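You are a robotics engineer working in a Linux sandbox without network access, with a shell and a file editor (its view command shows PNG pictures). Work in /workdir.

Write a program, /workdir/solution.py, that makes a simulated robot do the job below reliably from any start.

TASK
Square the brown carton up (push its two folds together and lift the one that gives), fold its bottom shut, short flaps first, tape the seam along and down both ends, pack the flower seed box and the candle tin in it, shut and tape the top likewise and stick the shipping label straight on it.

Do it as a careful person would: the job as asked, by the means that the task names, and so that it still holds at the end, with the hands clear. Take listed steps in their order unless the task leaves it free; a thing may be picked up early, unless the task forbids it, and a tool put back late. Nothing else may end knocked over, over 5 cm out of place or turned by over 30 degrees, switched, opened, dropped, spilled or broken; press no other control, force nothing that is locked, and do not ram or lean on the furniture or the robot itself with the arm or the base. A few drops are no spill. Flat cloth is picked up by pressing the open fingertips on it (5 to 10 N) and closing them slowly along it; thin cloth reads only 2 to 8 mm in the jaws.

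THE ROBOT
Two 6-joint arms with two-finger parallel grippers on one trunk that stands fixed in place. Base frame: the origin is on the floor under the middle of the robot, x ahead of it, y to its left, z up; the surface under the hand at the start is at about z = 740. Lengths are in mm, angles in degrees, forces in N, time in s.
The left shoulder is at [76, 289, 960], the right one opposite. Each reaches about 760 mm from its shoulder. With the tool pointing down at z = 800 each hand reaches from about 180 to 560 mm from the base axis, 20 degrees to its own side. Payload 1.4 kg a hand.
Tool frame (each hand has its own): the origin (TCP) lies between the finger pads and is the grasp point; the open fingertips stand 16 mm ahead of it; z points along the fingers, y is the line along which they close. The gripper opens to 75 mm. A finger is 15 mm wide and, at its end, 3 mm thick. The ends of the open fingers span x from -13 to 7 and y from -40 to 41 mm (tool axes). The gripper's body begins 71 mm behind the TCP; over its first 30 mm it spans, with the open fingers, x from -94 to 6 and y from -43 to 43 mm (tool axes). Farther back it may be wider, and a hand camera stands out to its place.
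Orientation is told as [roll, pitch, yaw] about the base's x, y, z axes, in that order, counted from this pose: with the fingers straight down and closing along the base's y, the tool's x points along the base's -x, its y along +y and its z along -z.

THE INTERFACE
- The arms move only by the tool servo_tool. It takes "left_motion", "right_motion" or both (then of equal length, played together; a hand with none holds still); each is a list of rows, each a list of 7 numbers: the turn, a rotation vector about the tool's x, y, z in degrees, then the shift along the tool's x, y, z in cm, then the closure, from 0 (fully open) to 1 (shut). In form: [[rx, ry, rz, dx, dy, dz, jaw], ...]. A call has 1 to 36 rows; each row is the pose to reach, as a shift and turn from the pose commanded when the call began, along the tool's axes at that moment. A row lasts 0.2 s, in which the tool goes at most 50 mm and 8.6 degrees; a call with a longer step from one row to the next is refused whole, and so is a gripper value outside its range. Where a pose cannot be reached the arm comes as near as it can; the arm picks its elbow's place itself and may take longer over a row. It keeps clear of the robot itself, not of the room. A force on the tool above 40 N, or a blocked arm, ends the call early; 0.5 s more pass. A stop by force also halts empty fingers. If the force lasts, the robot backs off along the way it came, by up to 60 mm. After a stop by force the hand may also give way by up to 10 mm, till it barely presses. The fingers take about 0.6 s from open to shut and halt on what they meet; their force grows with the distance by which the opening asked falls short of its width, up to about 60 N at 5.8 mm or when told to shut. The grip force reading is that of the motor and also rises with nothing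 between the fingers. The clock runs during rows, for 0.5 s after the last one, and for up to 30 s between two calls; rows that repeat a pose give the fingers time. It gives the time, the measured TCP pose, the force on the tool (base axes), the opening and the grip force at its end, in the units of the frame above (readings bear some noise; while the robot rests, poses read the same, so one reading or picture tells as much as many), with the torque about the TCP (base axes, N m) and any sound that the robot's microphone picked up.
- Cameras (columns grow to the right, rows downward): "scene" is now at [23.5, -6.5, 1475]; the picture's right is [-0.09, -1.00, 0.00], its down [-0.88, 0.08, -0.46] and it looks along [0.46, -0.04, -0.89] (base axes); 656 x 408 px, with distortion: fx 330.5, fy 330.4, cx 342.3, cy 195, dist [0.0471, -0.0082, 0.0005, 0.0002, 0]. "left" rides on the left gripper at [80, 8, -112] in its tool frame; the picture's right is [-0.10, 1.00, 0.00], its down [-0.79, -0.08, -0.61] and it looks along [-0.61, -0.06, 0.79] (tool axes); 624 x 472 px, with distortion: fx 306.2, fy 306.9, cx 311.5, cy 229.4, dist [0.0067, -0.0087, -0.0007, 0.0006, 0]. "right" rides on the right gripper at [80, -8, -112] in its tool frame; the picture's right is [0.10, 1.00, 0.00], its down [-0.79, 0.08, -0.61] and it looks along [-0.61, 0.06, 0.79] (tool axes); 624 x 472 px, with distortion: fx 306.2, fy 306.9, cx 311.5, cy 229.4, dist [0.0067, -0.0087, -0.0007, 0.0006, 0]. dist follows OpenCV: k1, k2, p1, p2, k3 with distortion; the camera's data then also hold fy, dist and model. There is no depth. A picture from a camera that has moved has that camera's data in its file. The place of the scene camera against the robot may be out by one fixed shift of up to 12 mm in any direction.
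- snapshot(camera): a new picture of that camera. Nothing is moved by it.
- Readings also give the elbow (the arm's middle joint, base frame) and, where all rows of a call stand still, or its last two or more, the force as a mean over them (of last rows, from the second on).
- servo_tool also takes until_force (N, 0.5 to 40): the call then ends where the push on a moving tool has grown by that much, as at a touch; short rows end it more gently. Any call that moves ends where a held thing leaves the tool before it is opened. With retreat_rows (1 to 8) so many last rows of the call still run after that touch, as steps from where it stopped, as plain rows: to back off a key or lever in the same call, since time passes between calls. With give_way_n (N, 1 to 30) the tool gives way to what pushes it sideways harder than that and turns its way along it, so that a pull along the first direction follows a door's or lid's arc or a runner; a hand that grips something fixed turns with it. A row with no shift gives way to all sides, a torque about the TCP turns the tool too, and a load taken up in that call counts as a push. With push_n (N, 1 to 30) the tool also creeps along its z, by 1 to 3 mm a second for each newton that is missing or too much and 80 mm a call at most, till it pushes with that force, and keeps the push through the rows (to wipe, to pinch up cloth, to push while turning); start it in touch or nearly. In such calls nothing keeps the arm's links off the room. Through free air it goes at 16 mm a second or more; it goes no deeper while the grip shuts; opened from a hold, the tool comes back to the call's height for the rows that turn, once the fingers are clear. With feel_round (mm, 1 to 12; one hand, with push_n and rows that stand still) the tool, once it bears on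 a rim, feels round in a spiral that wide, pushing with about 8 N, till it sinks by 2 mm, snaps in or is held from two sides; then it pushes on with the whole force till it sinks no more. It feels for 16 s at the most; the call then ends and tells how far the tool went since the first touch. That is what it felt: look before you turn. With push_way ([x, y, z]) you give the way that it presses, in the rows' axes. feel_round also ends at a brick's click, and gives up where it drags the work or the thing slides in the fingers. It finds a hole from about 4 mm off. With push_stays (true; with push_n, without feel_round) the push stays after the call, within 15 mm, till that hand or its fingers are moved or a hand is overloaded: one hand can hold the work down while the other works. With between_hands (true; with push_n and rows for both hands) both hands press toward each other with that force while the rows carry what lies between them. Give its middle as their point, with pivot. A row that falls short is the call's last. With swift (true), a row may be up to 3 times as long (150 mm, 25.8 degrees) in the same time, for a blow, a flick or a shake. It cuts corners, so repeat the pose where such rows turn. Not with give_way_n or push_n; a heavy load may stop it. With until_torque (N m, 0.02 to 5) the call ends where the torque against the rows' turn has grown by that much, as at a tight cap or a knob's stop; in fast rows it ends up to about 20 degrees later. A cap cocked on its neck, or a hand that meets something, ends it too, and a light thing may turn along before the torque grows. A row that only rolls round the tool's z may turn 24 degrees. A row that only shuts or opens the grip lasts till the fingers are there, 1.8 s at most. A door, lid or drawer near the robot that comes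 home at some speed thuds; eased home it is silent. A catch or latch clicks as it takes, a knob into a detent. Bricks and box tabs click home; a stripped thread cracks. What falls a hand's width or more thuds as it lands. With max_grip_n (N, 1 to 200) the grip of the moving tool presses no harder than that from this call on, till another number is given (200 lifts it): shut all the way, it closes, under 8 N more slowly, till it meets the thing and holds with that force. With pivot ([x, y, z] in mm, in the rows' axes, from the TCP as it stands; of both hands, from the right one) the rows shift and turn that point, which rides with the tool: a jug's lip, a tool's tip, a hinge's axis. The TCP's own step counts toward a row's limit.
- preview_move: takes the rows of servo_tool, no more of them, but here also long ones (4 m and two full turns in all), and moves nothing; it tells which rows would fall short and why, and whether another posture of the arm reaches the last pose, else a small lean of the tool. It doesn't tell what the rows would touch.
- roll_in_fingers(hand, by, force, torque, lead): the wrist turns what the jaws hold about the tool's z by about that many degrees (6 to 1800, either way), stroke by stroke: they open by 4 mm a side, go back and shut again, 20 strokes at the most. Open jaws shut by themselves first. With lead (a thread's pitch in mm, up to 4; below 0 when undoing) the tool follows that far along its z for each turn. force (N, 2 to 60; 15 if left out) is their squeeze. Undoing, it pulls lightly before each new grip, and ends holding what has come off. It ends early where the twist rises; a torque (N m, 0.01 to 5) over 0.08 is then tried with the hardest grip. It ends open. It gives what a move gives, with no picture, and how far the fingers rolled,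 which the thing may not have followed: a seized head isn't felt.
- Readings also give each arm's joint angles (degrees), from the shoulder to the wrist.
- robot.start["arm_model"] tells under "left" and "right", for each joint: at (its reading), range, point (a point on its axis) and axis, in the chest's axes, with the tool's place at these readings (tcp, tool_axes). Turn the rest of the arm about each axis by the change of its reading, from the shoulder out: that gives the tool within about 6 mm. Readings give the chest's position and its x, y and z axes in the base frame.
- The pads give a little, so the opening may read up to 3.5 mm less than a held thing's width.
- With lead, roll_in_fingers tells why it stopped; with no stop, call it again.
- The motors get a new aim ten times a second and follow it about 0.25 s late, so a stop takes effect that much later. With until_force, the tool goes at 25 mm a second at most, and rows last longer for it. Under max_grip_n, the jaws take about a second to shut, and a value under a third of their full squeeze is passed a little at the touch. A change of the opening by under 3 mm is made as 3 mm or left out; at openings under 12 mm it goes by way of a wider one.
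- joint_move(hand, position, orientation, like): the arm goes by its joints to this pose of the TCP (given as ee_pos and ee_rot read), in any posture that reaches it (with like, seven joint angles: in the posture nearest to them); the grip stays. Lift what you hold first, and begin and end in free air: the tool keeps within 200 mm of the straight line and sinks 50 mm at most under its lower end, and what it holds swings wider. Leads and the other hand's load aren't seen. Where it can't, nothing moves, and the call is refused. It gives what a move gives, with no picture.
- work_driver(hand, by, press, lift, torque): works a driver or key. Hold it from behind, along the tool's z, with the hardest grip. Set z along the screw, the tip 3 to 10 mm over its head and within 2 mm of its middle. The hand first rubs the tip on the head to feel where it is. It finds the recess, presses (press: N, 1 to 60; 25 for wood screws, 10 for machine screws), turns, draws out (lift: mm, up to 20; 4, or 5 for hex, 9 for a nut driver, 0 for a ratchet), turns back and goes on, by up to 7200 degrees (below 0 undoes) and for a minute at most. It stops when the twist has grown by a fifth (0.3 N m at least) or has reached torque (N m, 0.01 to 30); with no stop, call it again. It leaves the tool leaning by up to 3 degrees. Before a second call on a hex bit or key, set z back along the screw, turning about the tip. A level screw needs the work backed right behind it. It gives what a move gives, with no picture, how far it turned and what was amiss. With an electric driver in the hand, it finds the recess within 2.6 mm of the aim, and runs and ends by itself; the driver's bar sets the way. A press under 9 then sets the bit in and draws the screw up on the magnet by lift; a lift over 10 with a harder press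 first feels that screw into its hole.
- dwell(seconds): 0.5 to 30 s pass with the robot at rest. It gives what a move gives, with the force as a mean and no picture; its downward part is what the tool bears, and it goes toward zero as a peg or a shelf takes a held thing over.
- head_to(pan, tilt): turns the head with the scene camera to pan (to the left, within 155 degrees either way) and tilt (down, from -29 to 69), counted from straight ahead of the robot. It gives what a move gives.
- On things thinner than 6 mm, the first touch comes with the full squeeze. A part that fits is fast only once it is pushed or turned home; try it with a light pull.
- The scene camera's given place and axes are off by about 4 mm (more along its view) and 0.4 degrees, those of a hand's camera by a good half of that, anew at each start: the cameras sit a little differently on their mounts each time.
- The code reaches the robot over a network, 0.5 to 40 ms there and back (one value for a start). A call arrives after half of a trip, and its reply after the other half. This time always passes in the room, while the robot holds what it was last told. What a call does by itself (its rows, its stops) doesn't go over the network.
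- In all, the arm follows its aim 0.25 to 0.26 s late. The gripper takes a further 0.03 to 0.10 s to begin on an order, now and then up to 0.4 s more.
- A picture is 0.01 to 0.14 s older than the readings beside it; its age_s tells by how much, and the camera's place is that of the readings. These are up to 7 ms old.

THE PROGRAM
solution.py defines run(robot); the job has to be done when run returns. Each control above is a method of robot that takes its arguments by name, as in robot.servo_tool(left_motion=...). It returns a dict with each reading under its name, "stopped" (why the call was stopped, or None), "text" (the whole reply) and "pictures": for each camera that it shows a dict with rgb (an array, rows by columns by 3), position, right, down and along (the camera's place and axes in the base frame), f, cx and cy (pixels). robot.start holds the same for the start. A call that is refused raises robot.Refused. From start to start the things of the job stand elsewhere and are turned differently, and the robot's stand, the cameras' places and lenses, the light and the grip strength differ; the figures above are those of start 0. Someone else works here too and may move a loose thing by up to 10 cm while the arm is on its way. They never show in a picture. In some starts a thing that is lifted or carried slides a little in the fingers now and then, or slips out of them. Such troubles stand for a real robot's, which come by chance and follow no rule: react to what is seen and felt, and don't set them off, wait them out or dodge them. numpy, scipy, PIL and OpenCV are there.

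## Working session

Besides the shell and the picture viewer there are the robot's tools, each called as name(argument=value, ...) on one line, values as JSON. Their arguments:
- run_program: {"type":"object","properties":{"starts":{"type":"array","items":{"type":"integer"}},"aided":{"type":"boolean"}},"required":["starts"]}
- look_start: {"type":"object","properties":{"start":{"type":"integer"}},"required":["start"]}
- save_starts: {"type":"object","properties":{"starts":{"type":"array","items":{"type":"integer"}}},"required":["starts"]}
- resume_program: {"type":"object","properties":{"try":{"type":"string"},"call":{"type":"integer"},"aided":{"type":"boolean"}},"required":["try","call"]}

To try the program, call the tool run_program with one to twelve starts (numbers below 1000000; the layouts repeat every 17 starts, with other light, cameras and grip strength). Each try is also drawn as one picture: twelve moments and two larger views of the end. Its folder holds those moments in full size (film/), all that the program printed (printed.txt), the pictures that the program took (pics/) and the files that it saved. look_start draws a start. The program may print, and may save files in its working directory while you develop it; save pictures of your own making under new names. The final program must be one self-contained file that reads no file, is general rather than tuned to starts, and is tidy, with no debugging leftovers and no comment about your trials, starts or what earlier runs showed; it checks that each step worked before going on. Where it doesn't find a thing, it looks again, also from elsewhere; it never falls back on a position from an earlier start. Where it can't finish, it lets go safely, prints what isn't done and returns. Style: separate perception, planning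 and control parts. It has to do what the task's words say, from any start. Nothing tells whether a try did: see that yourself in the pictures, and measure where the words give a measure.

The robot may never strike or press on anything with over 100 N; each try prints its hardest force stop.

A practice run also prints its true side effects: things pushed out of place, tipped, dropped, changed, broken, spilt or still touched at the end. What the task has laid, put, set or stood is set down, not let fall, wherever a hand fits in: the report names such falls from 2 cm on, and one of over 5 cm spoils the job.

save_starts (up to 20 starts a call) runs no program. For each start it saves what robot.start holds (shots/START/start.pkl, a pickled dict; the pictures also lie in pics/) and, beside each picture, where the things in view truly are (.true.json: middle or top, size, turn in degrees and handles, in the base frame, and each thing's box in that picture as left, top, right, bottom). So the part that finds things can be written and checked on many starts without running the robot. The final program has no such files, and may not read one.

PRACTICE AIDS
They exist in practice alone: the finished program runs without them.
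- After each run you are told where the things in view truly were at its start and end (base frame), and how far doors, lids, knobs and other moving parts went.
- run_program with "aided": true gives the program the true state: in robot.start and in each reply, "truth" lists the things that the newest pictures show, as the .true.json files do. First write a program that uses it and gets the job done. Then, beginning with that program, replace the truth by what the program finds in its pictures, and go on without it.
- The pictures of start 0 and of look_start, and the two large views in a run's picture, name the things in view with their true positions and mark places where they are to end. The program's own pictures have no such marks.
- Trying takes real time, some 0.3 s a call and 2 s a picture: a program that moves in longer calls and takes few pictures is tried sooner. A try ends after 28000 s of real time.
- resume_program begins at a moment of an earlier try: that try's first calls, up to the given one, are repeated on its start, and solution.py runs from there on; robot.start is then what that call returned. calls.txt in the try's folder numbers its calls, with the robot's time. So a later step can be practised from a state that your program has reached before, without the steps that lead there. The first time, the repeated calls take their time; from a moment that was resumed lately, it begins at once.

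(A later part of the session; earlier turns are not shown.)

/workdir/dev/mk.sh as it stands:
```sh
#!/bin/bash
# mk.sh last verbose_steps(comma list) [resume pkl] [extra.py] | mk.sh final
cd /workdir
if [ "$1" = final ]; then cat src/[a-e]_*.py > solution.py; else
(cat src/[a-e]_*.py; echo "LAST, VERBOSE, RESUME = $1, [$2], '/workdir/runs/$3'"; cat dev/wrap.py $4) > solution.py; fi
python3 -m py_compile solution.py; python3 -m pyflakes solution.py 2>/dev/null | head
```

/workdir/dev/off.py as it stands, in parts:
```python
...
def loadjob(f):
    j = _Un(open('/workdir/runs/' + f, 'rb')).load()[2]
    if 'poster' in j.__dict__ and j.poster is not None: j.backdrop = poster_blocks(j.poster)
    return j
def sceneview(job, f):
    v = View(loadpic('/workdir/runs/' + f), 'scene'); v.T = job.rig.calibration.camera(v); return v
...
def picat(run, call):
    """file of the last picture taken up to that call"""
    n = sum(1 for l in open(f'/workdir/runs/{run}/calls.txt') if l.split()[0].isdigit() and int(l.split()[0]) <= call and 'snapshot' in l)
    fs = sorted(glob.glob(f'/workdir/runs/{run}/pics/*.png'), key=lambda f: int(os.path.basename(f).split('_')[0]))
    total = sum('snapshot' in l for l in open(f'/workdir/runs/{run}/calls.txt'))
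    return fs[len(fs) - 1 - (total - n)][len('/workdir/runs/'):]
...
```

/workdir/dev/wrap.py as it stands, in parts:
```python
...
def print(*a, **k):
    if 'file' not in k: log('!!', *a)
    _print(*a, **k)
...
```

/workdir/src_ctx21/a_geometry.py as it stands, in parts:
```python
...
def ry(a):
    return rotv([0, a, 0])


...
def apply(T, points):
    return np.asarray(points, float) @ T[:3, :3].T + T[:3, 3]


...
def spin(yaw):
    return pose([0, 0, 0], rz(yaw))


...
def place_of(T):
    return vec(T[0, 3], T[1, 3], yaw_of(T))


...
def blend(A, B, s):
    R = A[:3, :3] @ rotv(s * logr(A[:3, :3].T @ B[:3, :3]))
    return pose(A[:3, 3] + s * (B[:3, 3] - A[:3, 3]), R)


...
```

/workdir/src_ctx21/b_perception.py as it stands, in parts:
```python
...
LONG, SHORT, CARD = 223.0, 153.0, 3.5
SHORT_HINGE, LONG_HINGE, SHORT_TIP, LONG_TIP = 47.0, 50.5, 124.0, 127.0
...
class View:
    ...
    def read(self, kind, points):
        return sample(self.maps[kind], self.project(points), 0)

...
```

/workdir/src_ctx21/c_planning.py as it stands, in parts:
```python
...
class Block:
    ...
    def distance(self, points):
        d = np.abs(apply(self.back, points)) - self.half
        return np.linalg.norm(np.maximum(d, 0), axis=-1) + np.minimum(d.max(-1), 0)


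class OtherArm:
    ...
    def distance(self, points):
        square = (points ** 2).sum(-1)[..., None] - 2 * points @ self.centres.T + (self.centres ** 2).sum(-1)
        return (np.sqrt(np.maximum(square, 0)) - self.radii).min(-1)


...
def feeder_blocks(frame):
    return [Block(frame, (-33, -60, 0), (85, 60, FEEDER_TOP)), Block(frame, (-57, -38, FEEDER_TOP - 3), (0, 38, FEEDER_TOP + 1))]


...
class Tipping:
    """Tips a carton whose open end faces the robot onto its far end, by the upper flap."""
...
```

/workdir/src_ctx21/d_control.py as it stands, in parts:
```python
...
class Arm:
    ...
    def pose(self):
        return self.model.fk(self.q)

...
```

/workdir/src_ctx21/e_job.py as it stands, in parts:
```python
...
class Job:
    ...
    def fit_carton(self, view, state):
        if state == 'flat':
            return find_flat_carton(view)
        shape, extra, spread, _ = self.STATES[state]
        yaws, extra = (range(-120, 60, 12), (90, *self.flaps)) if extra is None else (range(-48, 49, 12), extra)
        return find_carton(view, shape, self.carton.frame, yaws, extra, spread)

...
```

```bash
cd /workdir && R=runs/150_start220; python3 dev/show.py tmp/a.png 3 2 $(for f in $R/pics/335_scene.png $R/pics/344_scene.png $R/pics/355_scene.png $R/pics/362_scene.png $R/pics/373_scene.png; do echo $f:250,70,470,290; done) $R/film/08_384s.png:250,70,470,290; grep snapshot $R/calls.txt | tail -16 | tr '\n' ';'; sed -n 1070,1118p src/e_job.py; sed -n 120,250p src/d_control.py
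```

```text
197 252.2 s snapshot;200 256.1 s snapshot;209 274.0 s snapshot;249 325.0 s snapshot;268 348.1 s snapshot;281 360.9 s snapshot;300 386.5 s snapshot;309 397.5 s snapshot;320 413.6 s snapshot;327 422.7 s snapshot;338 438.1 s snapshot;345 447.3 s snapshot;356 463.7 s snapshot;359 471.4 s snapshot;370 487.2 s snapshot;379 497.2 s snapshot;            print('the label is not straight')
        return True

    # Getting out of trouble.

    def withdraw(self):
        """Lifts the hands clear of the work and sets down what they hold."""
        rig = self.rig
        for hand, arm in rig.arm.items():
            if hand in self.holding and (arm.width < 8 or not arm.gripping):
                self.release(hand, OPENING)
            if apart(arm.pose, self.rest[hand]) > 60:
                arm.goal, arm.push, arm.trim = arm.pose, np.zeros(3), np.zeros(6)
                keep = hand in self.holding or self.rest[hand] is not PARK[hand]
                rig.move({hand: arm.pose}, rows=4, gaps=None if keep else {hand: max(arm.gap, min(arm.width + 12, OPENING))})
                rig.move({hand: shift(0, 0, 50) @ arm.goal @ shift(0, 0, -30)}, 15)
        for hand, (item, _) in list(self.holding.items()):
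            self.put_down(hand) if item else self.put_gun_back()
        self.view = None
        self.park()

    def attempt(self, step):
        troubles = 0
        for _ in range(20):
            try:
                if step():
                    return True
            except Trouble as trouble:
                print('trouble:', trouble)
                troubles += 1
                for _ in range(3):
                    try:
                        self.withdraw()
                        break
                    except Trouble as more:
                        print('trouble:', more)
                if troubles > 4:
                    break
        return False


def run(robot):
    job = Job(robot)
    steps = job.steps()
    for i, (_, step) in enumerate(steps):
        if not job.attempt(step):
            print('not done:', '; '.join(name for name, _ in steps[i:]))
            return
    print('done' if job.gun_stowed else 'done, but the tape gun is not back in its place')
        for i in range(len(next(iter(commands.values())))):
            parts = max(len(line(before[hand], path[i], 49, 8.4)) for hand, path in commands.items())
            rows += [{hand: (blend(before[hand], path[i], (k + 1) / parts), gaps[hand][i]) for hand, path in commands.items()}
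                     for k in range(parts)]
            before = {hand: path[i] for hand, path in commands.items()}
        for first in range(0, len(rows), 36):
            chunk = rows[first:first + 36]
            motions = {f'{hand}_motion': [self.row(hand, *row[hand]) for row in chunk] for hand in commands}
            forecast = self.robot.preview_move(**motions)['text']
            if strict and 'fall short' in forecast:
                for hand in commands:
                    self.arm[hand].goal = self.arm[hand].pose
                raise OutOfReach('an arm has no free way')
            for hand in commands:
                self.arm[hand].command, self.arm[hand].gap = chunk[-1][hand]
            reply = self.take(self.robot.servo_tool(**motions, **options))
            stopped = str(reply['stopped'] or '')
            let_go = re.search(r'row (\d+) \((\w+) hand\): the held thing left', stopped)
            harmless = not stopped or let_go and not self.arm[let_go[2]].gripping
            if let_go:
                self.arm[let_go[2]].gripping = False
            for hand in commands:
                if stopped or f'{hand} hand would fall short' in forecast or f'{hand} hand out of reach' in reply['text']:
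                    self.resync(hand, harmless)
            if not harmless:
                raise Trouble(stopped.split(';')[0])
            if stopped:
                rest = rows[first + int(let_go[1]) - 1:]
                return self.send(*[{hand: [row[hand][i] for row in rest] for hand in commands} for i in (0, 1)], **options)

    def row(self, hand, command, gap):
        step = inv(self.arm[hand].command) @ command
        return [float(x) for x in (*logr(step[:3, :3]), *step[:3, 3] / 10, np.clip(1 - gap / OPENING, 0, 1))]

    def resync(self, hand, keep_goal):
        """Makes the commanded pose known again after a move that did not end as told."""
        arm = self.arm[hand]
        goal, push = arm.goal, arm.push
        arm.forget()
        try:
            self.take(self.robot.joint_move(hand=hand, position=arm.command[:3, 3].tolist(),
                                            orientation=to_rpy(arm.command[:3, :3]).tolist()))
        except self.robot.Refused:
            pass
        if keep_goal:
            arm.goal, arm.push = goal, push

    def play(self, paths, gaps=None, push=None, **options):
        """Follows one true pose a row with each hand."""
        n = max(len(path) for path in paths.values())
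        commands, opening = {}, {}
        for hand, path in paths.items():
            arm = self.arm[hand]
            commands[hand] = arm.commands(list(path) + [path[-1]] * (n - len(path)), (push or {}).get(hand, arm.push))
            opening[hand] = np.broadcast_to((gaps or {}).get(hand, arm.gap), n)
        self.send(commands, opening, **options)

    def move(self, goals, step=40.0, turn=7.0, rows=0, gaps=None, push=None):
        """Straight lines to a pose, or through a list of poses, for each hand."""
        paths = {}
        for hand, stops in goals.items():
            before, paths[hand] = self.arm[hand].goal, []
            for T in stops if isinstance(stops, list) else [stops]:
                paths[hand] += line(before, T, step, turn, rows)
                before = T
        self.play(paths, gaps, push)

    def press(self, rows=3, **forces):
        """Changes the hands' pushes where they stand."""
        self.play({hand: [self.arm[hand].goal] * rows for hand in forces}, push=forces)

    def travel(self, hand, goal, obstacles, gap=None, gentle=False):
        """Goes to a pose through free air."""
        arm = self.arm[hand]
        gap = arm.gap if gap is None else gap
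        balls = np.vstack([hand_balls(max(gap, arm.width)), arm.carried])
        obstacles = [*obstacles, *BODY, self.arm[OTHER[hand]].as_obstacle()]
        for margin in (25, 45, 70):
            way, miss = find_route(arm, arm.model.ik(arm.goal), arm.model.ik(goal), balls, obstacles, margin)
            if miss > margin:
                break
            try:
                rows = rows_along(arm.model, way, *((25, 5) if gentle else (40, 7)))
                self.play({hand: rows}, {hand: gap}, {hand: 0 * Z}, strict=True)
            except OutOfReach:
                continue
            if self.held_up(hand, 18):
                arm.trim = np.zeros(6)
                self.resync(hand, False)
                self.move({hand: goal}, 10)
            return
        raise OutOfReach(f'the {hand} arm has no free way')

    def settle(self, *hands, tries=3):
        """Trims the commands till the hands are at their goals; for free air only."""
        before = {self.arm[hand]: (self.arm[hand].lag, self.arm[hand].trim) for hand in hands}
        for count in range(tries):
            off = [arm for arm in before if np.linalg.norm(arm.lag) > 1.5]
            if not off:
                break
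            for arm in off:
                arm.learn()
            self.play({arm.name: [arm.goal] for arm in off})
            for arm, (lag, trim) in before.items():
                if count and np.linalg.norm(arm.lag) > 12 and arm.lag @ lag > 0.8 * lag @ lag:
                    arm.trim = trim
                    raise Trouble(f'the {arm.name} hand is held up by something')

    def creep(self, hand, path):
        """Follows a way in free air and trims the commands as it goes, so that the joints' friction does not turn round."""
        for goal in path[:-1]:
            self.play({hand: [goal] * 2})
            self.arm[hand].learn()
        self.play({hand: [path[-1]] * 2})

    def insist(self, ways, most, balanced=dict):
        """Pushes harder along these ways till the hands are at their goals."""
        for _ in range(3):
            if max(np.linalg.norm(self.arm[hand].lag) for hand in ways) > 4:
                self.press(2, **balanced({hand: self.arm[hand].needed_push(way, most) for hand, way in ways.items()}))

    def jaws(self, hand, gap, rows=4, **options):
        self.arm[hand].gripping = False
        self.send({hand: [self.arm[hand].command] * rows}, {hand: [gap] * rows}, **options)

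    def grip(self, hand, force):
        self.jaws(hand, 0, 7, max_grip_n=force)
        self.arm[hand].gripping = True
        return self.arm[hand].width
```

View /workdir/tmp/a.png

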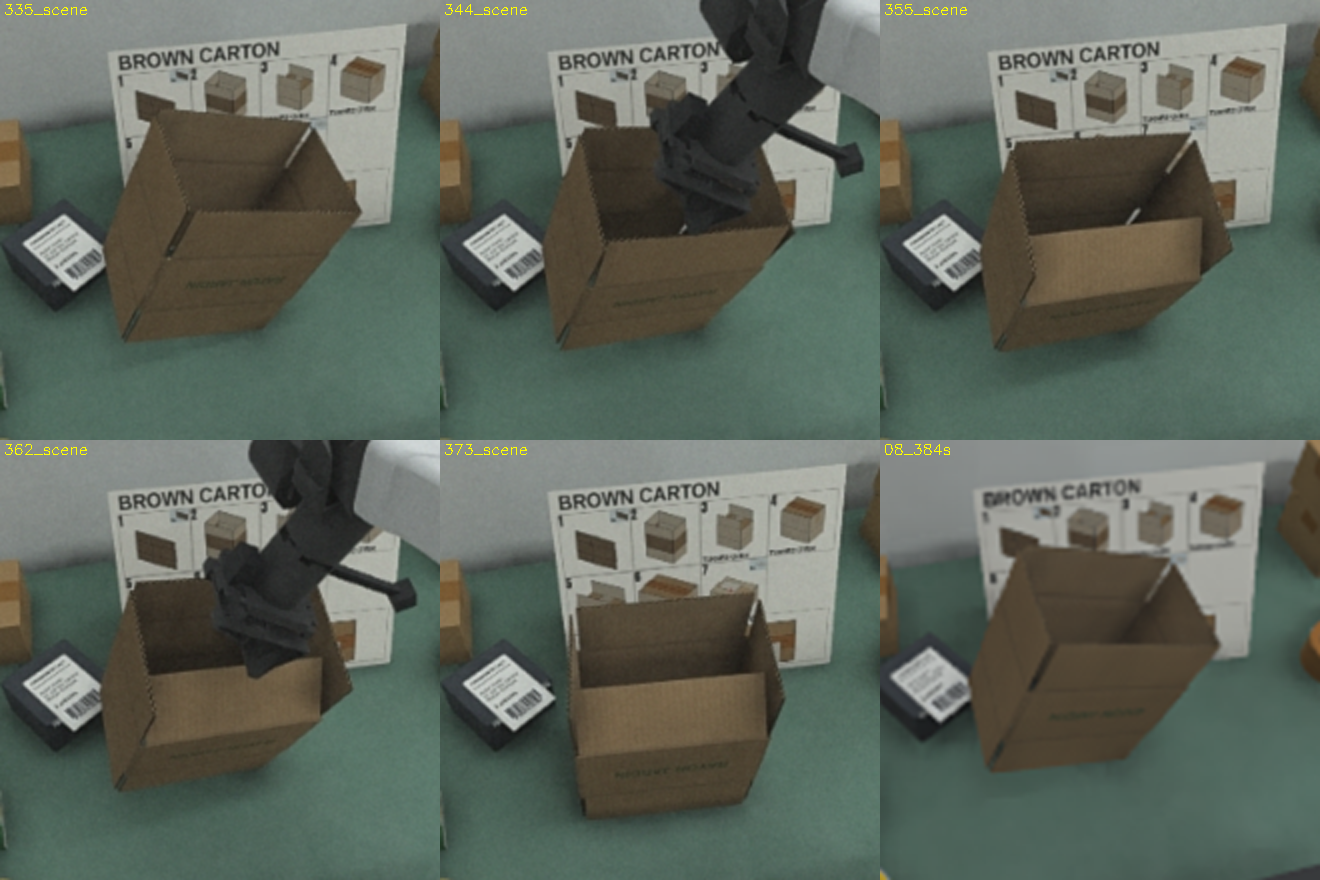

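```bash
cd /workdir && cat dev/wrap.py; dev/mk.sh 9 "4"
```

```text
# ---- dev wrapper
import pickle, os, time, traceback
np.set_printoptions(precision=1, suppress=True, linewidth=200)
LOG = open('log.txt', 'w')
def log(*a):
    print(f'{CLOCK[0]} {CLOCK[1]:.0f}s', *a, file=LOG, flush=True)
CLOCK = [0, 0.0]
TRUTH = {}
class Proxy:
    def __init__(s, robot): s._r = robot; s.start = robot.start; s.Refused = robot.Refused
    def __getattr__(s, n):
        f = getattr(s._r, n)
        def call(**k):
            r = f(**k); CLOCK[0] += 1
            if 'time_s' in r: CLOCK[1] = r['time_s']
            if n == 'preview_move' and 'fall short' in r['text']: log('SHORT', r['text'][:170])
            if n == 'servo_tool' and 'out of reach' in r['text']: log('REACH', r['text'][r['text'].index('out of reach') - 11:][:190].split(chr(10))[0])
            if n == 'joint_move': log('RESYNC', k['hand'])
            if r.get('stopped'):
                log('STOP', r['stopped'][:150], *[(h, ints(r[h + '_ee_pos']), ints(r[h + '_ee_rot']), 'F', ints(r[h + '_force']), 'q', ints(r[h + '_joint angles'])) for h in HANDS if h + '_motion' in k])
                if 'blocked' in r['stopped']: pickle.dump((k, {x: r[x] for x in r if x != 'pictures'}, s.before), open(f'blocked{CLOCK[0]}.pkl', 'wb'))
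            if 'left_ee_pos' in r: s.before = {x: r[x] for x in r if x != 'pictures'}
            if r.get('heard') and r['heard'] not in ('rip', 'snap'): log('HEARD', r['heard'])
            if n == 'snapshot':
                TRUTH.update({t['name']: t for t in r.get('truth') or []}); s.last = r
                if k['camera'] == 'scene' and r.get('truth'): log('   pic', brief(r['truth']))
            if n == 'servo_tool':
                s.forces = {h: np.array(r[h + '_force']) for h in HANDS}
                for h in HANDS:
                    if np.linalg.norm(s.forces[h]) > 28: log('FORCE', h, ints(s.forces[h]), 'at', ints(r[h + '_ee_pos']), 'q', ints(r[h + '_joint angles']))
            return r
        return call
def brief(truth):
    out = {}
    for t in truth:
        n = t['name']
        if 'now' in t:
            k = ''.join(x[0] for x in n.split()[2:4]).upper().replace('W', 'w'); v = t['now']
            if k == 'Bw': v = 180 - v
            if k[1] == 'w': k = 'w'
            if abs(v) > 1.5: out[k] = f'{k}={v:.0f}'
        elif n == 'brown carton': out['~'] = f"c{[int(x) for x in t['centre']]} y{t['yaw']:.0f} t{t['tilt']}"
    return ' '.join(out[k] for k in sorted(out))
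def true_of(name):
    t = TRUTH.get(name)
    return vec(*t['centre'][:2], t['yaw']) if t else None
def traced(cls, name, show):
    f = getattr(cls, name)
    def g(self, *a, **k):
        r = f(self, *a, **k); m = show(self, r, *a, **k)
        if m is not None: log(name, *m)
        return r
    setattr(cls, name, g)
traced(Job, 'find', lambda j, r, name, *a, **k: (name, place_of(r.frame), r.extra[0].__name__ if name == 'tape gun' else np.round(r.extra), f'q{r.quality:.2f}', *(['true', true_of(name)] if name in TRUTH else [])))
traced(Job, 'approach', lambda j, r, hand, name, *a: (hand, name, place_of(r)))
traced(Job, 'observe', lambda j, r, *a: (r,) if len(a) > 1 else None)
traced(Rig, 'held_up', lambda g, r, hand, by: (ints(g.arm[hand].lag),))
traced(Rig, 'grip', lambda g, r, hand, f: (hand, r, g.robot.before[hand + '_grip_force'], ints(g.arm[hand].lag)))
traced(Rig, 'insist', lambda g, r, ways, *a, **k: [f'{g.arm[h].push @ w:.0f}N {g.arm[h].lag @ w:.0f}/{ints(g.arm[h].lag)}' for h, w in ways.items()])
traced(Calibration, 'extended', lambda _, r, *a: (lambda c: (c.places[-1] - true_of('brown carton') if TRUTH else c.places[-1], ''.join(n[0] for n in r[1]), 'L', c.x[:6], c.x[6:9], round(c.x[15], 1), 'R', c.x[16:22], c.x[22:25], round(c.x[31], 1), round(c.x[38], 3)))(r[0]))
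traced(Job, 'plan_places', lambda j, r: ([place_of(getattr(j.places, k)).round().astype(int).tolist() for k in ('flat', 'bottom_across', 'bottom_along', 'top_across', 'top_along')],))
traced(Job, 'best_grip', lambda j, r, hand, item, *a: (hand, item.name, round(r[1], 1)))
traced(Taping, 'roll', lambda t, r, x, z, *a, **k: (round(x), z, (t.roller() - [0, 0, t.top]).round(), ''.join(w[0] for w in r)))
_find_label, _plan_label = find_label, plan_label
def find_label(v, f):
    r = _find_label(v, f); log('label', place_of(r), 'z', round(r[2, 3] - TABLE, 1)); return r
_refine, _tape_length, _find_roller = refine, tape_length, find_roller
def tape_length(*a):
    r = _tape_length(*a); log('tape length', round(r - LONG)); return r
def find_roller(*a):
    r = _find_roller(*a); log('roller off', r); return r
def refine(*a, **k):
    r = _refine(*a, **k)
    import sys
    if sys._getframe(1).f_code.co_name in ('confirm', 'approach', 'descend', 'find_roller'): log('  refit', f'q{r.quality:.2f} d{apart(r.frame, a[2]):.0f}')
    return r
STEP = [0]
def ints(v): return ','.join(str(int(round(x))) for x in v)
traced(Rig, 'play', lambda g, r, paths, *a, **k: [f"{h[0].upper()} {ints(apply(g.arm[h].pose, g.arm[h].point))} lag {ints(g.arm[h].lag)} F {ints(g.robot.forces[h])} |" for h in paths] if STEP[0] in VERBOSE else None)
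def touch(g, r, paths, *a, **k):
    tips = {h: apply(g.arm[h].goal, (1.5, 0, 15))[2] - TABLE for h in paths}
    if len(paths) == 2 and max(tips.values()) < 2 and g.left.push[2] < -1.5:
        return ['TOUCH'] + [(apply(g.arm[h].pose, (1.5, 0, 15)) - apply(g.arm[h].goal, (1.5, 0, 15)) * (1, 1, 0) - TABLE * Z) for h in HANDS]
traced(Rig, 'play', touch)
_settle = Rig.settle
def settle(g, *hs, **k):
    try: _settle(g, *hs, **k)
    except Trouble: log('settle', *[(h, ints(g.arm[h].goal[:3, 3]), 'lag', ints(g.arm[h].lag), ints(g.arm[h].q - g.arm[h].offset)) for h in hs]); raise
Rig.settle = settle
_print = print
def print(*a, **k):
    if 'file' not in k: log('!!', *a)
    _print(*a, **k)
class Pick(pickle.Pickler):
    def persistent_id(s, o):
        if isinstance(o, Proxy): return 'robot'
        if callable(o) and getattr(o, '__name__', '') in globals() and not isinstance(o, type): return o.__name__
        if isinstance(o, type) and globals().get(o.__name__) is o: return o.__name__
        if isinstance(o, View): return 'None'
def run(robot):
    robot = Proxy(robot); first = 0
    if robot.start['time_s'] > 0.5:
        class Un(pickle.Unpickler):
            def persistent_load(s, n): return robot if n == 'robot' else None if n == 'None' else globals()[n]
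        first, CLOCK[:], job = Un(open(RESUME, 'rb')).load()
        fresh = make_items()
        for a, b in zip(job.items, fresh): a.way, a.lean, a.force, a.off_middle = b.way, b.lean, b.force, b.off_middle
        if first <= 6: job.rig.calibration.tips = {}
        job.rest = dict(PARK)
        job.__dict__.setdefault('drags', 0); job.__dict__.setdefault('squarings', 0); 'poster' in job.__dict__ and setattr(job, 'backdrop', poster_blocks(job.poster)); job.__dict__.setdefault('short_leans', (0, 0)); job.__dict__.setdefault('label_pressed', False)
        if job.places and not hasattr(job.places, 'aside'): job.places.aside = choose_place(job.rig.arm, job.table, job.fixtures(), vec(360, -20, 0), 60, (0,), patch((-115, -80), (115, 80)), ())
        if 'fixup' in globals(): fixup(job)
    else:
        job = Job(robot)
    steps = job.steps()
    for i, (name, step) in list(enumerate(steps))[first:LAST]:
        Pick(open(f'state{i}.pkl', 'wb')).dump((i, CLOCK, job))
        STEP[0] = i; log('== step', i, name); _print(f'[{i}:{CLOCK[0]}]', end=' ')
        try:
            if not job.attempt(step):
                print('not done:', name); return
        except Exception:
            print(traceback.format_exc()[-700:]); return
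    Pick(open(f'state{i + 1}.pkl', 'wb')).dump((i + 1, CLOCK, job))
    print('end', CLOCK)
```

run_program(starts=[220,217,214], aided=true)

```text
start 220: the program ran to its end; ended at 358 s after 280 calls; force stops 0; side effects: none; picture: runs/151_start220/film.png
truly, at the start (base frame, mm): brown carton middle [395.0, -209.0, 742.0], turned -89.0 degrees; flower seed box middle [259.0, -55.0, 760.0], turned -117.0 degrees; brown carton inside top [351.0, -210.0, 818.0], turned -89.0 degrees; candle tin middle [320.0, 46.0, 761.0], turned 178.0 degrees; shipping label middle [542.0, 20.0, 815.0], turned -58.0 degrees; brown carton back wall middle [397.0, -359.0, 751.0], turned to 178.0 degrees (shut 90.0, open 0.0); brown carton back bottom flap middle [309.0, -360.0, 751.0], turned to 0.0 degrees (shut 90.0, open 0.0); brown carton front bottom flap middle [306.0, -211.0, 742.0], turned to 0.0 degrees (shut 90.0, open 0.0); brown carton left wall middle [395.0, -174.0, 748.0], turned to 2.0 degrees (shut 90.0, open 0.0); brown carton left bottom flap middle [310.0, -175.0, 748.0], turned to 0.0 degrees (shut 90.0, open 0.0); brown carton back top flap middle [486.0, -358.0, 751.0], turned to 0.0 degrees (shut 90.0, open 0.0); brown carton front top flap middle [484.0, -208.0, 742.0], turned to 0.0 degrees (shut 90.0, open 0.0); brown carton left top flap middle [480.0, -173.0, 748.0], turned to 0.0 degrees (shut 90.0, open 0.0); spare tape roll middle [335.0, 255.0, 764.0], turned -90.0 degrees; leaflet middle [642.0, -290.0, 873.0], turned -96.0 degrees; label feeder middle [564.0, 34.0, 777.0], turned -58.0 degrees
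truly, at the end (base frame, mm): brown carton middle [318.0, -134.0, 866.0], turned -89.0 degrees; flower seed box middle [402.0, 158.0, 760.0], turned 2.0 degrees; brown carton inside top [395.0, -133.0, 911.0], turned -89.0 degrees; candle tin middle [283.0, 144.0, 761.0], turned 52.0 degrees; shipping label middle [542.0, 20.0, 815.0], turned -58.0 degrees; spare tape roll middle [335.0, 255.0, 764.0], turned -90.0 degrees; brown carton right bottom flap middle [396.0, -242.0, 951.0], turned to -0.0 degrees (shut 90.0, open 0.0); green tape gun middle [442.0, -624.0, 769.0], turned -6.0 degrees; brown carton right wall middle [396.0, -242.0, 866.0], turned to 91.9 degrees (shut 90.0, open 0.0); brown carton left bottom flap middle [394.0, -19.0, 951.0], turned to 0.0 degrees (shut 90.0, open 0.0); brown carton left wall middle [394.0, -19.0, 866.0], turned to 91.9 degrees (shut 90.0, open 0.0); brown carton right top flap middle [396.0, -242.0, 782.0], turned to 0.0 degrees (shut 90.0, open 0.0); brown carton front bottom flap middle [319.0, -134.0, 955.0], turned to 1.2 degrees (shut 90.0, open 0.0); spare printer roll middle [555.0, 225.0, 780.0], turned -90.0 degrees; brown carton left top flap middle [394.0, -20.0, 782.0], turned to 1.2 degrees (shut 90.0, open 0.0)
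truly, parts that move: brown carton back wall turns from 90 (shut) to 0 (open) degrees: 178 at the start, 45 to 178 on the way, 88.1 at the end; brown carton back bottom flap turns from 90 (shut) to 0 (open) degrees: 0 at the start, -12.5 to 6 on the way, 1.2 at the end; brown carton front bottom flap turns from 90 (shut) to 0 (open) degrees: 0 at the start, 0 to 1.3 on the way, 1.2 at the end; brown carton left wall turns from 90 (shut) to 0 (open) degrees: 2 at the start, 2 to 135 on the way, 91.9 at the end; brown carton left bottom flap turns from 90 (shut) to 0 (open) degrees: 0 at the start, 0 to 0 on the way, 0 at the end; brown carton back top flap turns from 90 (shut) to 0 (open) degrees: 0 at the start, -5.1 to 0 on the way, -0.9 at the end; brown carton front top flap turns from 90 (shut) to 0 (open) degrees: 0 at the start, 0 to 4.8 on the way, 2 at the end; brown carton left top flap turns from 90 (shut) to 0 (open) degrees: 0 at the start, 0 to 9.2 on the way, 1.2 at the end
[0:0] [1:6] [2:51] [3:51] [4:94] [5:130] [6:156] [7:201] [8:254] end [280, 357.7]

start 217: the program ran to its end; ended at 358 s after 274 calls; force stops 0; side effects: none; picture: runs/151_start217/film.png
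truly, at the start (base frame, mm): brown carton middle [389.0, -217.0, 742.0], turned -100.0 degrees; flower seed box middle [335.0, -7.0, 760.0], turned 78.0 degrees; brown carton inside top [345.0, -209.0, 818.0], turned -100.0 degrees; candle tin middle [301.0, 100.0, 761.0], turned -118.0 degrees; shipping label middle [536.0, 24.0, 815.0], turned -104.0 degrees; brown carton back bottom flap middle [275.0, -348.0, 751.0], turned to 0.0 degrees (shut 90.0, open 0.0); brown carton front bottom flap middle [301.0, -201.0, 742.0], turned to 0.0 degrees (shut 90.0, open 0.0); brown carton left bottom flap middle [312.0, -167.0, 748.0], turned to 0.0 degrees (shut 90.0, open 0.0); brown carton back wall middle [362.0, -364.0, 751.0], turned to 178.0 degrees (shut 90.0, open 0.0); brown carton left wall middle [395.0, -182.0, 748.0], turned to 2.0 degrees (shut 90.0, open 0.0); spare tape roll middle [385.0, 255.0, 764.0], turned -90.0 degrees; brown carton back top flap middle [450.0, -380.0, 751.0], turned to 0.0 degrees (shut 90.0, open 0.0); brown carton front top flap middle [476.0, -232.0, 742.0], turned to 0.0 degrees (shut 90.0, open 0.0); brown carton left top flap middle [479.0, -197.0, 748.0], turned to 0.0 degrees (shut 90.0, open 0.0); label feeder middle [561.0, 18.0, 777.0], turned -104.0 degrees; leaflet middle [674.0, -318.0, 873.0], turned -101.0 degrees
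truly, at the end (base frame, mm): brown carton middle [315.0, -132.0, 866.0], turned -90.0 degrees; flower seed box middle [420.0, 150.0, 760.0], turned 179.0 degrees; brown carton inside top [392.0, -132.0, 911.0], turned -90.0 degrees; candle tin middle [281.0, 193.0, 761.0], turned 117.0 degrees; shipping label middle [536.0, 24.0, 815.0], turned -104.0 degrees; spare tape roll middle [385.0, 255.0, 764.0], turned -90.0 degrees; brown carton right bottom flap middle [392.0, -244.0, 951.0], turned to -0.0 degrees (shut 90.0, open 0.0); brown carton right wall middle [393.0, -244.0, 866.0], turned to 90.0 degrees (shut 90.0, open 0.0); brown carton left bottom flap middle [391.0, -20.0, 951.0], turned to -0.0 degrees (shut 90.0, open 0.0); brown carton left wall middle [391.0, -20.0, 866.0], turned to 90.0 degrees (shut 90.0, open 0.0); brown carton right top flap middle [392.0, -244.0, 782.0], turned to 0.0 degrees (shut 90.0, open 0.0); brown carton front bottom flap middle [316.0, -132.0, 955.0], turned to 1.2 degrees (shut 90.0, open 0.0); green tape gun middle [486.0, -664.0, 769.0], turned -12.0 degrees; brown carton left top flap middle [391.0, -21.0, 782.0], turned to 1.3 degrees (shut 90.0, open 0.0)
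truly, parts that move: brown carton back bottom flap turns from 90 (shut) to 0 (open) degrees: 0 at the start, -14.4 to 4.4 on the way, -0.4 at the end; brown carton front bottom flap turns from 90 (shut) to 0 (open) degrees: 0 at the start, 0 to 1.9 on the way, 1.2 at the end; brown carton left bottom flap turns from 90 (shut) to 0 (open) degrees: 0 at the start, 0 to 0 on the way, -0 at the end; brown carton back wall turns from 90 (shut) to 0 (open) degrees: 178 at the start, 45 to 178 on the way, 90 at the end; brown carton left wall turns from 90 (shut) to 0 (open) degrees: 2 at the start, 2 to 135 on the way, 90 at the end; brown carton back top flap turns from 90 (shut) to 0 (open) degrees: 0 at the start, -8.1 to 0 on the way, -1 at the end; brown carton front top flap turns from 90 (shut) to 0 (open) degrees: 0 at the start, 0 to 4.2 on the way, 1.9 at the end; brown carton left top flap turns from 90 (shut) to 0 (open) degrees: 0 at the start, 0 to 13.1 on the way, 1.3 at the end
[0:0] [1:6] [2:54] [3:54] [4:91] [5:131] [6:155] [7:201] [8:254] end [274, 358.0]

start 214: the program ran to its end; ended at 351 s after 275 calls; force stops 0; side effects: none; picture: runs/151_start214/film.png
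truly, at the start (base frame, mm): brown carton middle [335.0, -187.0, 742.0], turned -99.0 degrees; flower seed box middle [255.0, 47.0, 760.0], turned 131.0 degrees; brown carton inside top [291.0, -179.0, 818.0], turned -99.0 degrees; candle tin middle [417.0, 144.0, 761.0], turned 163.0 degrees; shipping label middle [525.0, 116.0, 815.0], turned -76.0 degrees; brown carton left bottom flap middle [257.0, -138.0, 748.0], turned to 0.0 degrees (shut 90.0, open 0.0); brown carton left wall middle [341.0, -152.0, 748.0], turned to 2.0 degrees (shut 90.0, open 0.0); brown carton front bottom flap middle [248.0, -172.0, 742.0], turned to 0.0 degrees (shut 90.0, open 0.0); brown carton left top flap middle [425.0, -165.0, 748.0], turned to 0.0 degrees (shut 90.0, open 0.0); brown carton front top flap middle [423.0, -201.0, 742.0], turned to 0.0 degrees (shut 90.0, open 0.0); label feeder middle [550.0, 122.0, 777.0], turned -76.0 degrees; brown carton back bottom flap middle [224.0, -320.0, 751.0], turned to 0.0 degrees (shut 90.0, open 0.0); brown carton back wall middle [312.0, -334.0, 751.0], turned to 178.0 degrees (shut 90.0, open 0.0); spare tape roll middle [335.0, 355.0, 764.0], turned -90.0 degrees; brown carton back top flap middle [399.0, -349.0, 751.0], turned to 0.0 degrees (shut 90.0, open 0.0); spare printer roll middle [555.0, 325.0, 780.0], turned -90.0 degrees
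truly, at the end (base frame, mm): brown carton middle [335.0, -96.0, 866.0], turned -90.0 degrees; flower seed box middle [346.0, 230.0, 760.0], turned -179.0 degrees; brown carton inside top [412.0, -96.0, 911.0], turned -90.0 degrees; candle tin middle [482.0, 224.0, 761.0], turned -108.0 degrees; shipping label middle [525.0, 116.0, 815.0], turned -76.0 degrees; spare tape roll middle [335.0, 355.0, 764.0], turned -90.0 degrees; green tape gun middle [450.0, -557.0, 769.0], turned 13.0 degrees; brown carton left bottom flap middle [411.0, 7.0, 951.0], turned to 0.6 degrees (shut 90.0, open 0.0); brown carton right bottom flap middle [412.0, -217.0, 951.0], turned to -0.4 degrees (shut 90.0, open 0.0); brown carton left wall middle [411.0, 7.0, 866.0], turned to 83.3 degrees (shut 90.0, open 0.0); spare tape roll middle [415.0, -755.0, 764.0], turned -90.0 degrees; brown carton right wall middle [412.0, -217.0, 866.0], turned to 83.3 degrees (shut 90.0, open 0.0); spare printer roll middle [555.0, 325.0, 780.0], turned -90.0 degrees; brown carton front bottom flap middle [336.0, -96.0, 955.0], turned to 1.1 degrees (shut 90.0, open 0.0); brown carton left top flap middle [411.0, 6.0, 782.0], turned to 1.2 degrees (shut 90.0, open 0.0); brown carton right top flap middle [412.0, -217.0, 782.0], turned to 0.0 degrees (shut 90.0, open 0.0)
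truly, parts that move: brown carton left bottom flap turns from 90 (shut) to 0 (open) degrees: 0 at the start, 0 to 0.6 on the way, 0.6 at the end; brown carton left wall turns from 90 (shut) to 0 (open) degrees: 2 at the start, 2 to 135 on the way, 83.3 at the end; brown carton front bottom flap turns from 90 (shut) to 0 (open) degrees: 0 at the start, 0 to 2.5 on the way, 1.1 at the end; brown carton left top flap turns from 90 (shut) to 0 (open) degrees: 0 at the start, 0 to 13.1 on the way, 1.2 at the end; brown carton front top flap turns from 90 (shut) to 0 (open) degrees: 0 at the start, 0 to 5.3 on the way, 1.4 at the end; brown carton back bottom flap turns from 90 (shut) to 0 (open) degrees: 0 at the start, -12.8 to 7.7 on the way, 1.1 at the end; brown carton back wall turns from 90 (shut) to 0 (open) degrees: 178 at the start, 45 to 178 on the way, 96.7 at the end; brown carton back top flap turns from 90 (shut) to 0 (open) degrees: 0 at the start, -8.1 to 0 on the way, -0.8 at the end
[0:0] [1:6] [2:51] [3:51] [4:90] [5:131] [6:155] [7:200] [8:251] end [275, 351.1]
```

```bash
cd /workdir && sed -n 76,113p src/c_planning.py; grep -n "find carton\|plan_places\|find shipping" runs/151_start220/log.txt | tail -8; cat > tmp/t1.py <<'EOF'
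exec(open('/workdir/dev/off.py').read())
job=loadjob('151_start220/state8.pkl')
print('feeder',place_of(job.feeder),'goal',place_of(job.places.bottom_across), 'flat', place_of(job.places.flat))
def sweep(frame):
    t=Tipping(frame, job.places.bottom_across@spin(90), LONG_TIP, SHORT+CARD/2)
    out=[]
    for share in np.linspace(0,1,11):
        f=blend(t.frame,t.end,share)@pose((t.far,0,0),ry(90*share))
        pts=apply(f,np.array([(0,y,z) for y in np.linspace(-113,113,9) for z in np.linspace(0,155,7)]))
        out.append(round(min(b.distance(pts).min() for b in feeder_blocks(job.feeder))))
    return out
for f in ['150_start220/pics/278_scene.png','150_start220/pics/300_scene.png', picat('151_start220',254)]:
    v=sceneview(job,f); s=job.fit_carton(v,'lying'); print(f,place_of(s.frame),s.extra,s.quality, sweep(s.frame))
job.carton.frame=job.places.bottom_across
for f in ['150_start220/pics/335_scene.png','150_start220/pics/355_scene.png','150_start220/pics/373_scene.png','150_start220/pics/391_scene.png']:
    v=sceneview(job,f); s=job.fit_carton(v,'inverted'); print(f,place_of(s.frame),s.extra,s.quality)
EOF
python3 tmp/t1.py; grep -h -A3 "step 8" runs/1[2-4]*_start*/log.txt | grep "find carton" | awk '{print $5,$6,$7,$8,$9,$10}' | head -40
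```

```text
def poster_blocks(frame):
    """The leaning poster and the parcels at the back of the table."""
    return [Block(frame @ pose((0, 0, 0), ry(28)), (0, -220, 0), (300, 220, 320)),
            Block(BASE, (frame[0, 3] + 120, -1000, 0), (1200, 1000, TABLE + 200))]


def wall_block(edge):
    """The wall that may stand beyond the table's left edge."""
    return Block(BASE, (-500, edge + 60, 0), (1500, edge + 500, 2000))


def feeder_blocks(frame):
    return [Block(frame, (-33, -60, 0), (85, 60, FEEDER_TOP)), Block(frame, (-57, -38, FEEDER_TOP - 3), (0, 38, FEEDER_TOP + 1))]


def roll_blocks(frame, height=55):
    return [Block(frame @ spin(turn), (-53, -15, 0), (53, 15, height)) for turn in range(0, 180, 30)]


def overhang_block(feeder):
    """The overhanging label and the room below it, into which a hand does not get from above."""
    return Block(feeder, (-62, -43, 0), (0, 43, FEEDER_TOP + 5))


def gun_blocks(frame):
    return [Block(frame, (-153, -27, 0), (-25, -6, 42)), Block(frame, (70, -63, 0), (153, 0, 56)), *roll_blocks(frame @ shift(39, 8, 0))]


def carton_block(frame, height):
    return Block(frame, (-115, -80, 0), (115, 80, height))


def carton_room(frames, obstacles):
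    """How far the standing carton keeps from obstacles in all of these frames."""
    outline = patch((-115, -80), (115, 80))
    points = np.vstack([apply(frame, outline + z * Z) for frame in frames for z in (20, FEEDER_TOP)])
    return min(obstacle.distance(points).min() for obstacle in obstacles)

70:130 167s find carton [ 393.4 -210.7  -89.7] [] q0.97
78:156 190s find carton [ 399.5 -191.2  -94.2] [] q0.97
80:156 190s find carton [ 399.5 -191.2  -94.2] [] q0.97
94:201 252s find carton [ 399.5 -191.2  -94.2] [] q0.97
97:201 252s find carton [ 399.3 -191.3  -94.1] [] q0.97
108:254 322s find carton [ 396.  -203.5  -10.3] [93.] q0.93
111:254 322s find carton [ 395.8 -204.4  -10.4] [94.] q0.93
119:280 358s find carton [ 396.9 -133.6  -89. ] [91.  4.  7.  2.] q0.85
feeder [540.9  20.5  31.9] goal [ 390. -135.  -90.] flat [ 395. -185.  -95.]
150_start220/pics/278_scene.png [ 379.2 -189.6    5. ] [93.9] 0.9133213014104934 [29, 30, 32, 30, 28, 20, 15, 2, 25, 39, 52]
150_start220/pics/300_scene.png [ 378.9 -189.6    5. ] [93.9] 0.9113341421869221 [30, 30, 32, 30, 28, 20, 15, 2, 25, 39, 52]
151_start220/pics/284_scene.png [ 395.8 -204.4  -10.4] [93.5] 0.9277299412058718 [68, 62, 58, 50, 43, 36, 25, 17, 25, 40, 52]
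150_start220/pics/335_scene.png [ 474.2 -183.7  -99.2] [ 82.5  -8.4 -21.5   1.7] 0.6804774278208668
150_start220/pics/355_scene.png [ 465.8 -175.6  -99.5] [79.3 -5.  10.3  2.9] 0.7165675105477886
150_start220/pics/373_scene.png [ 418.  -173.3  -97. ] [85.9  1.3 -1.5  0.9] 0.8609103445759466
150_start220/pics/391_scene.png [ 417.6 -173.7  -97. ] [85.5  1.2 -2.8  0.9] 0.8630811350583524
[ 454. -136.8 3.1] [93.] q0.95
[ 440.2 -130.7 6.9] [94.] q0.96
[ 444.4 -163.9 -17.1] [92.] q0.88
[ 420.3 -136.1 -3. ] [92.]
[ 415.5 -130.2 1.9] [92.] q0.92
[ 438.2 -160.9 1.5] [93.] q0.96
[ 430. -125.8 -0.2] [93.] q0.94
[ 406.6 -113.6 -3. ] [93.]
[ 387.5 -114. 5.9] [94.] q0.95
[ 410.8 -131.8 -9.9] [92.] q0.95
[ 386. -195.6 -3.7] [94.] q0.89
[ 408.8 -125.1 -6.7] [93.] q0.91
[ 401.7 -104.8 11.7] [94.] q0.95
[ 452.6 -130.8 -3. ] [93.]
[ 419.3 -130.3 -3.6] [92.] q0.95
[ 368.1 -191. -21.6] [93.] q0.94
[ 393.8 -130.7 -6.1] [92.] q0.96
[ 445.2 -129. -0.3] [93.] q0.95
[ 442.1 -171.7 -16.8] [92.] q0.89
[ 415.8 -130.7 0.1] [93.] q0.95
[ 415.1 -128.7 -0.2] [93.] q0.92
[ 438.1 -163.9 0.7] [93.] q0.95
[ 402.4 -109.8 -1.9] [93.] q0.96
[ 400.3 -134.4 -0. ] [93.]
[ 406.9 -133.4 -11.1] [93.] q0.95
[ 388.6 -193.9 -8.5] [93.] q0.90
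[ 444.3 -123. 0.9] [93.] q0.95
[ 443.8 -136.1 0.7] [93.] q0.95
[ 465.9 -130.5 6.2] [93.] q0.95
[ 405.8 -127. -7.6] [93.] q0.91
[ 397.4 -201.8 -10.2] [93.] q0.94
[ 403.3 -103. 11.1] [93.] q0.95
[ 433.5 -124.5 2.4] [92.] q0.94
[ 418.5 -168.7 0.6] [89. 82.
```

```bash
cd /workdir && grep -n "tip_up" src/e_job.py; grep -n "def turn_over" -A42 src/e_job.py; cat > tmp/t2.py <<'EOF'
exec(open('/workdir/dev/off.py').read())
import re
def sweep(job,frame,goal,far,height):
    t=Tipping(frame, goal, far, height)
    out=[]
    for share in np.linspace(0,1,21):
        f=blend(t.frame,t.end,share)@pose((t.far,0,0),ry(90*share))
        pts=apply(f,np.array([(0,y,z) for y in np.linspace(-113,113,9) for z in np.linspace(0,155,12)]))
        out.append(round(min(b.distance(pts).min() for b in feeder_blocks(job.feeder))))
    return out
res=[]
for d in sorted(glob.glob('/workdir/runs/1[0-5]*_start*/state9.pkl')):
    run=d.split('/')[-2]
    try:
        job=loadjob(run+'/state8.pkl'); j9=loadjob(run+'/state9.pkl')
    except Exception as e: continue
    s=sweep(job,job.carton.frame,job.places.bottom_across@spin(90), LONG_TIP, SHORT+CARD/2)
    res.append((min(s[6:]),int(run.split('start')[1])%17,run,s[0],s[-1],(place_of(j9.carton.frame)-place_of(job.places.bottom_across)).round()))
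for r in sorted(res,key=lambda r:r[0])[:32]: print(*r)
print(len(res))
EOF
python3 tmp/t2.py
```

```text
608:    def tip_up(self, goal, far, height):
630:        self.tip_up(self.places.bottom_across @ spin(90), LONG_TIP, SHORT + CARD / 2)
973:            self.tip_up(middle, CLOSED_END, LONG + CARD / 2)
966:    def turn_over(self):
967-        self.stands(self.state if self.state == 'inverted' else self.way_up())
968-        state = self.observe(self.state)
969-        if state == 'inverted':
970-            self.tumble()
971-        elif state == 'tumbled':
972-            middle, place = self.places.bottom_along, self.places.top_across
973-            self.tip_up(middle, CLOSED_END, LONG + CARD / 2)
974-            self.stands('upright')
975-            self.draw('right', carton_way(middle, place, self.at_table()))
976-        return state == 'upright'
977-
978-    # The label.
979-
980-    def room_for_label(self):
981-        """The nearest place for the carton at which it is not in the way of the hand that takes the label."""
982-        carton = facing(self.carton.frame, 0)
983-
984-        def worth(aside):
985-            frame = shift(0, aside, 0) @ carton
986-            short = shift(0, -20 * np.sign(aside), 0) @ frame
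987-            ease = min(plan_label(self.rig.arm, self.feeder, place, self.tall)[0] for place in (frame, short))
988-            return ease + min(carton_room([frame], self.fixtures()) - 15, 0) - 0.01 * abs(aside) - 6 * bool(aside)
989-
990-        return shift(0, max((0, *range(-150, -29, 20), *range(30, 211, 20)), key=worth), 0) @ carton
991-
992-    def take_label(self):
993-        """Pinches the label where it overhangs its feeder and peels it off."""
994-        rig = self.rig
995-        self.feeder = self.find('shipping label', find_feeder, 0.6).frame
996-        place = self.room_for_label()
997-        if apart(place, self.carton.frame, 0) > 1:
998-            return self.slide(place)
999-        _, hand, style = plan_label(rig.arm, self.feeder, place, self.tall)
1000-        ready = label_pose(BASE, -90, FEEDER_TOP + 75, 45, style)
1001-        self.feeder = self.approach(hand, 'shipping label', feeder_shape, self.feeder, ready, 26)
1002-        edge = find_label(rig.look(hand), self.feeder) @ shift(-57, 0, FEEDER_TOP)
1003-        rig.move({hand: [label_pose(edge, -42, 30, 34, style), label_pose(edge, -40, 6, 28, style)]}, 20)
1004-        rig.creep(hand, [label_pose(edge, x, 5, 27, style) for x in (-32, -24, -16, -9, 0)])
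1005-        if abs(rig.arm[hand].lag[2]) > 7 or rig.grip(hand, 15) > 3.5:
1006-            rig.jaws(hand, 26)
1007-            rig.move({hand: label_pose(edge, -30, 7, 30, style)}, 8)
1008-            raise Trouble('the fingers have missed the label')
2 16 114_start118 39 51 [4. 4. 1.]
3 3 114_start122 48 73 [10. -8.  1.]
3 3 117_start139 48 73 [6. 3. 1.]
5 3 103_start88 51 74 [5. 7. 1.]
6 3 129_start173 58 71 [ 5. 11. -0.]
6 3 147_start207 59 72 [ 19. -44.  91.]
7 13 114_start115 56 9 [10.  2.  1.]
9 13 103_start98 53 11 [9. 3. 1.]
10 13 129_start166 52 18 [ 2. 11.  0.]
11 13 117_start132 54 19 [4. 5. 1.]
11 13 151_start217 55 19 [4. 9. 1.]
12 13 134_start183 61 19 [4. 7. 1.]
16 16 117_start135 67 51 [6. 5. 1.]
16 16 117_start152 64 52 [6. 3. 1.]
16 16 136_start186 66 52 [8. 7. 1.]
16 16 151_start220 67 52 [7. 1. 1.]
17 16 103_start84 72 51 [6. 9. 1.]
37 4 148_start208 16 73 [65. -5. 90.]
40 9 127_start162 53 63 [6. 4. 1.]
42 5 120_start158 17 121 [ 4. 11. -0.]
42 9 134_start179 57 61 [ 4.  6. -1.]
43 10 103_start95 38 67 [11. 16. -0.]
43 2 105_start104 38 89 [ 6. -1.  1.]
44 5 114_start124 19 121 [4. 5. 1.]
44 2 117_start121 45 90 [ 2.  5. -0.]
45 9 105_start111 52 70 [ 2. -2.  0.]
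45 14 136_start184 19 132 [14. 13. -1.]
46 12 129_start165 50 88 [ 8. 17. -0.]
46 5 134_start175 21 122 [4. 7. 1.]
46 7 134_start177 40 118 [3. 4. 2.]
47 5 103_start90 24 122 [2. 5. 1.]
47 12 105_start114 55 87 [ 9. 16.  0.]
69
```

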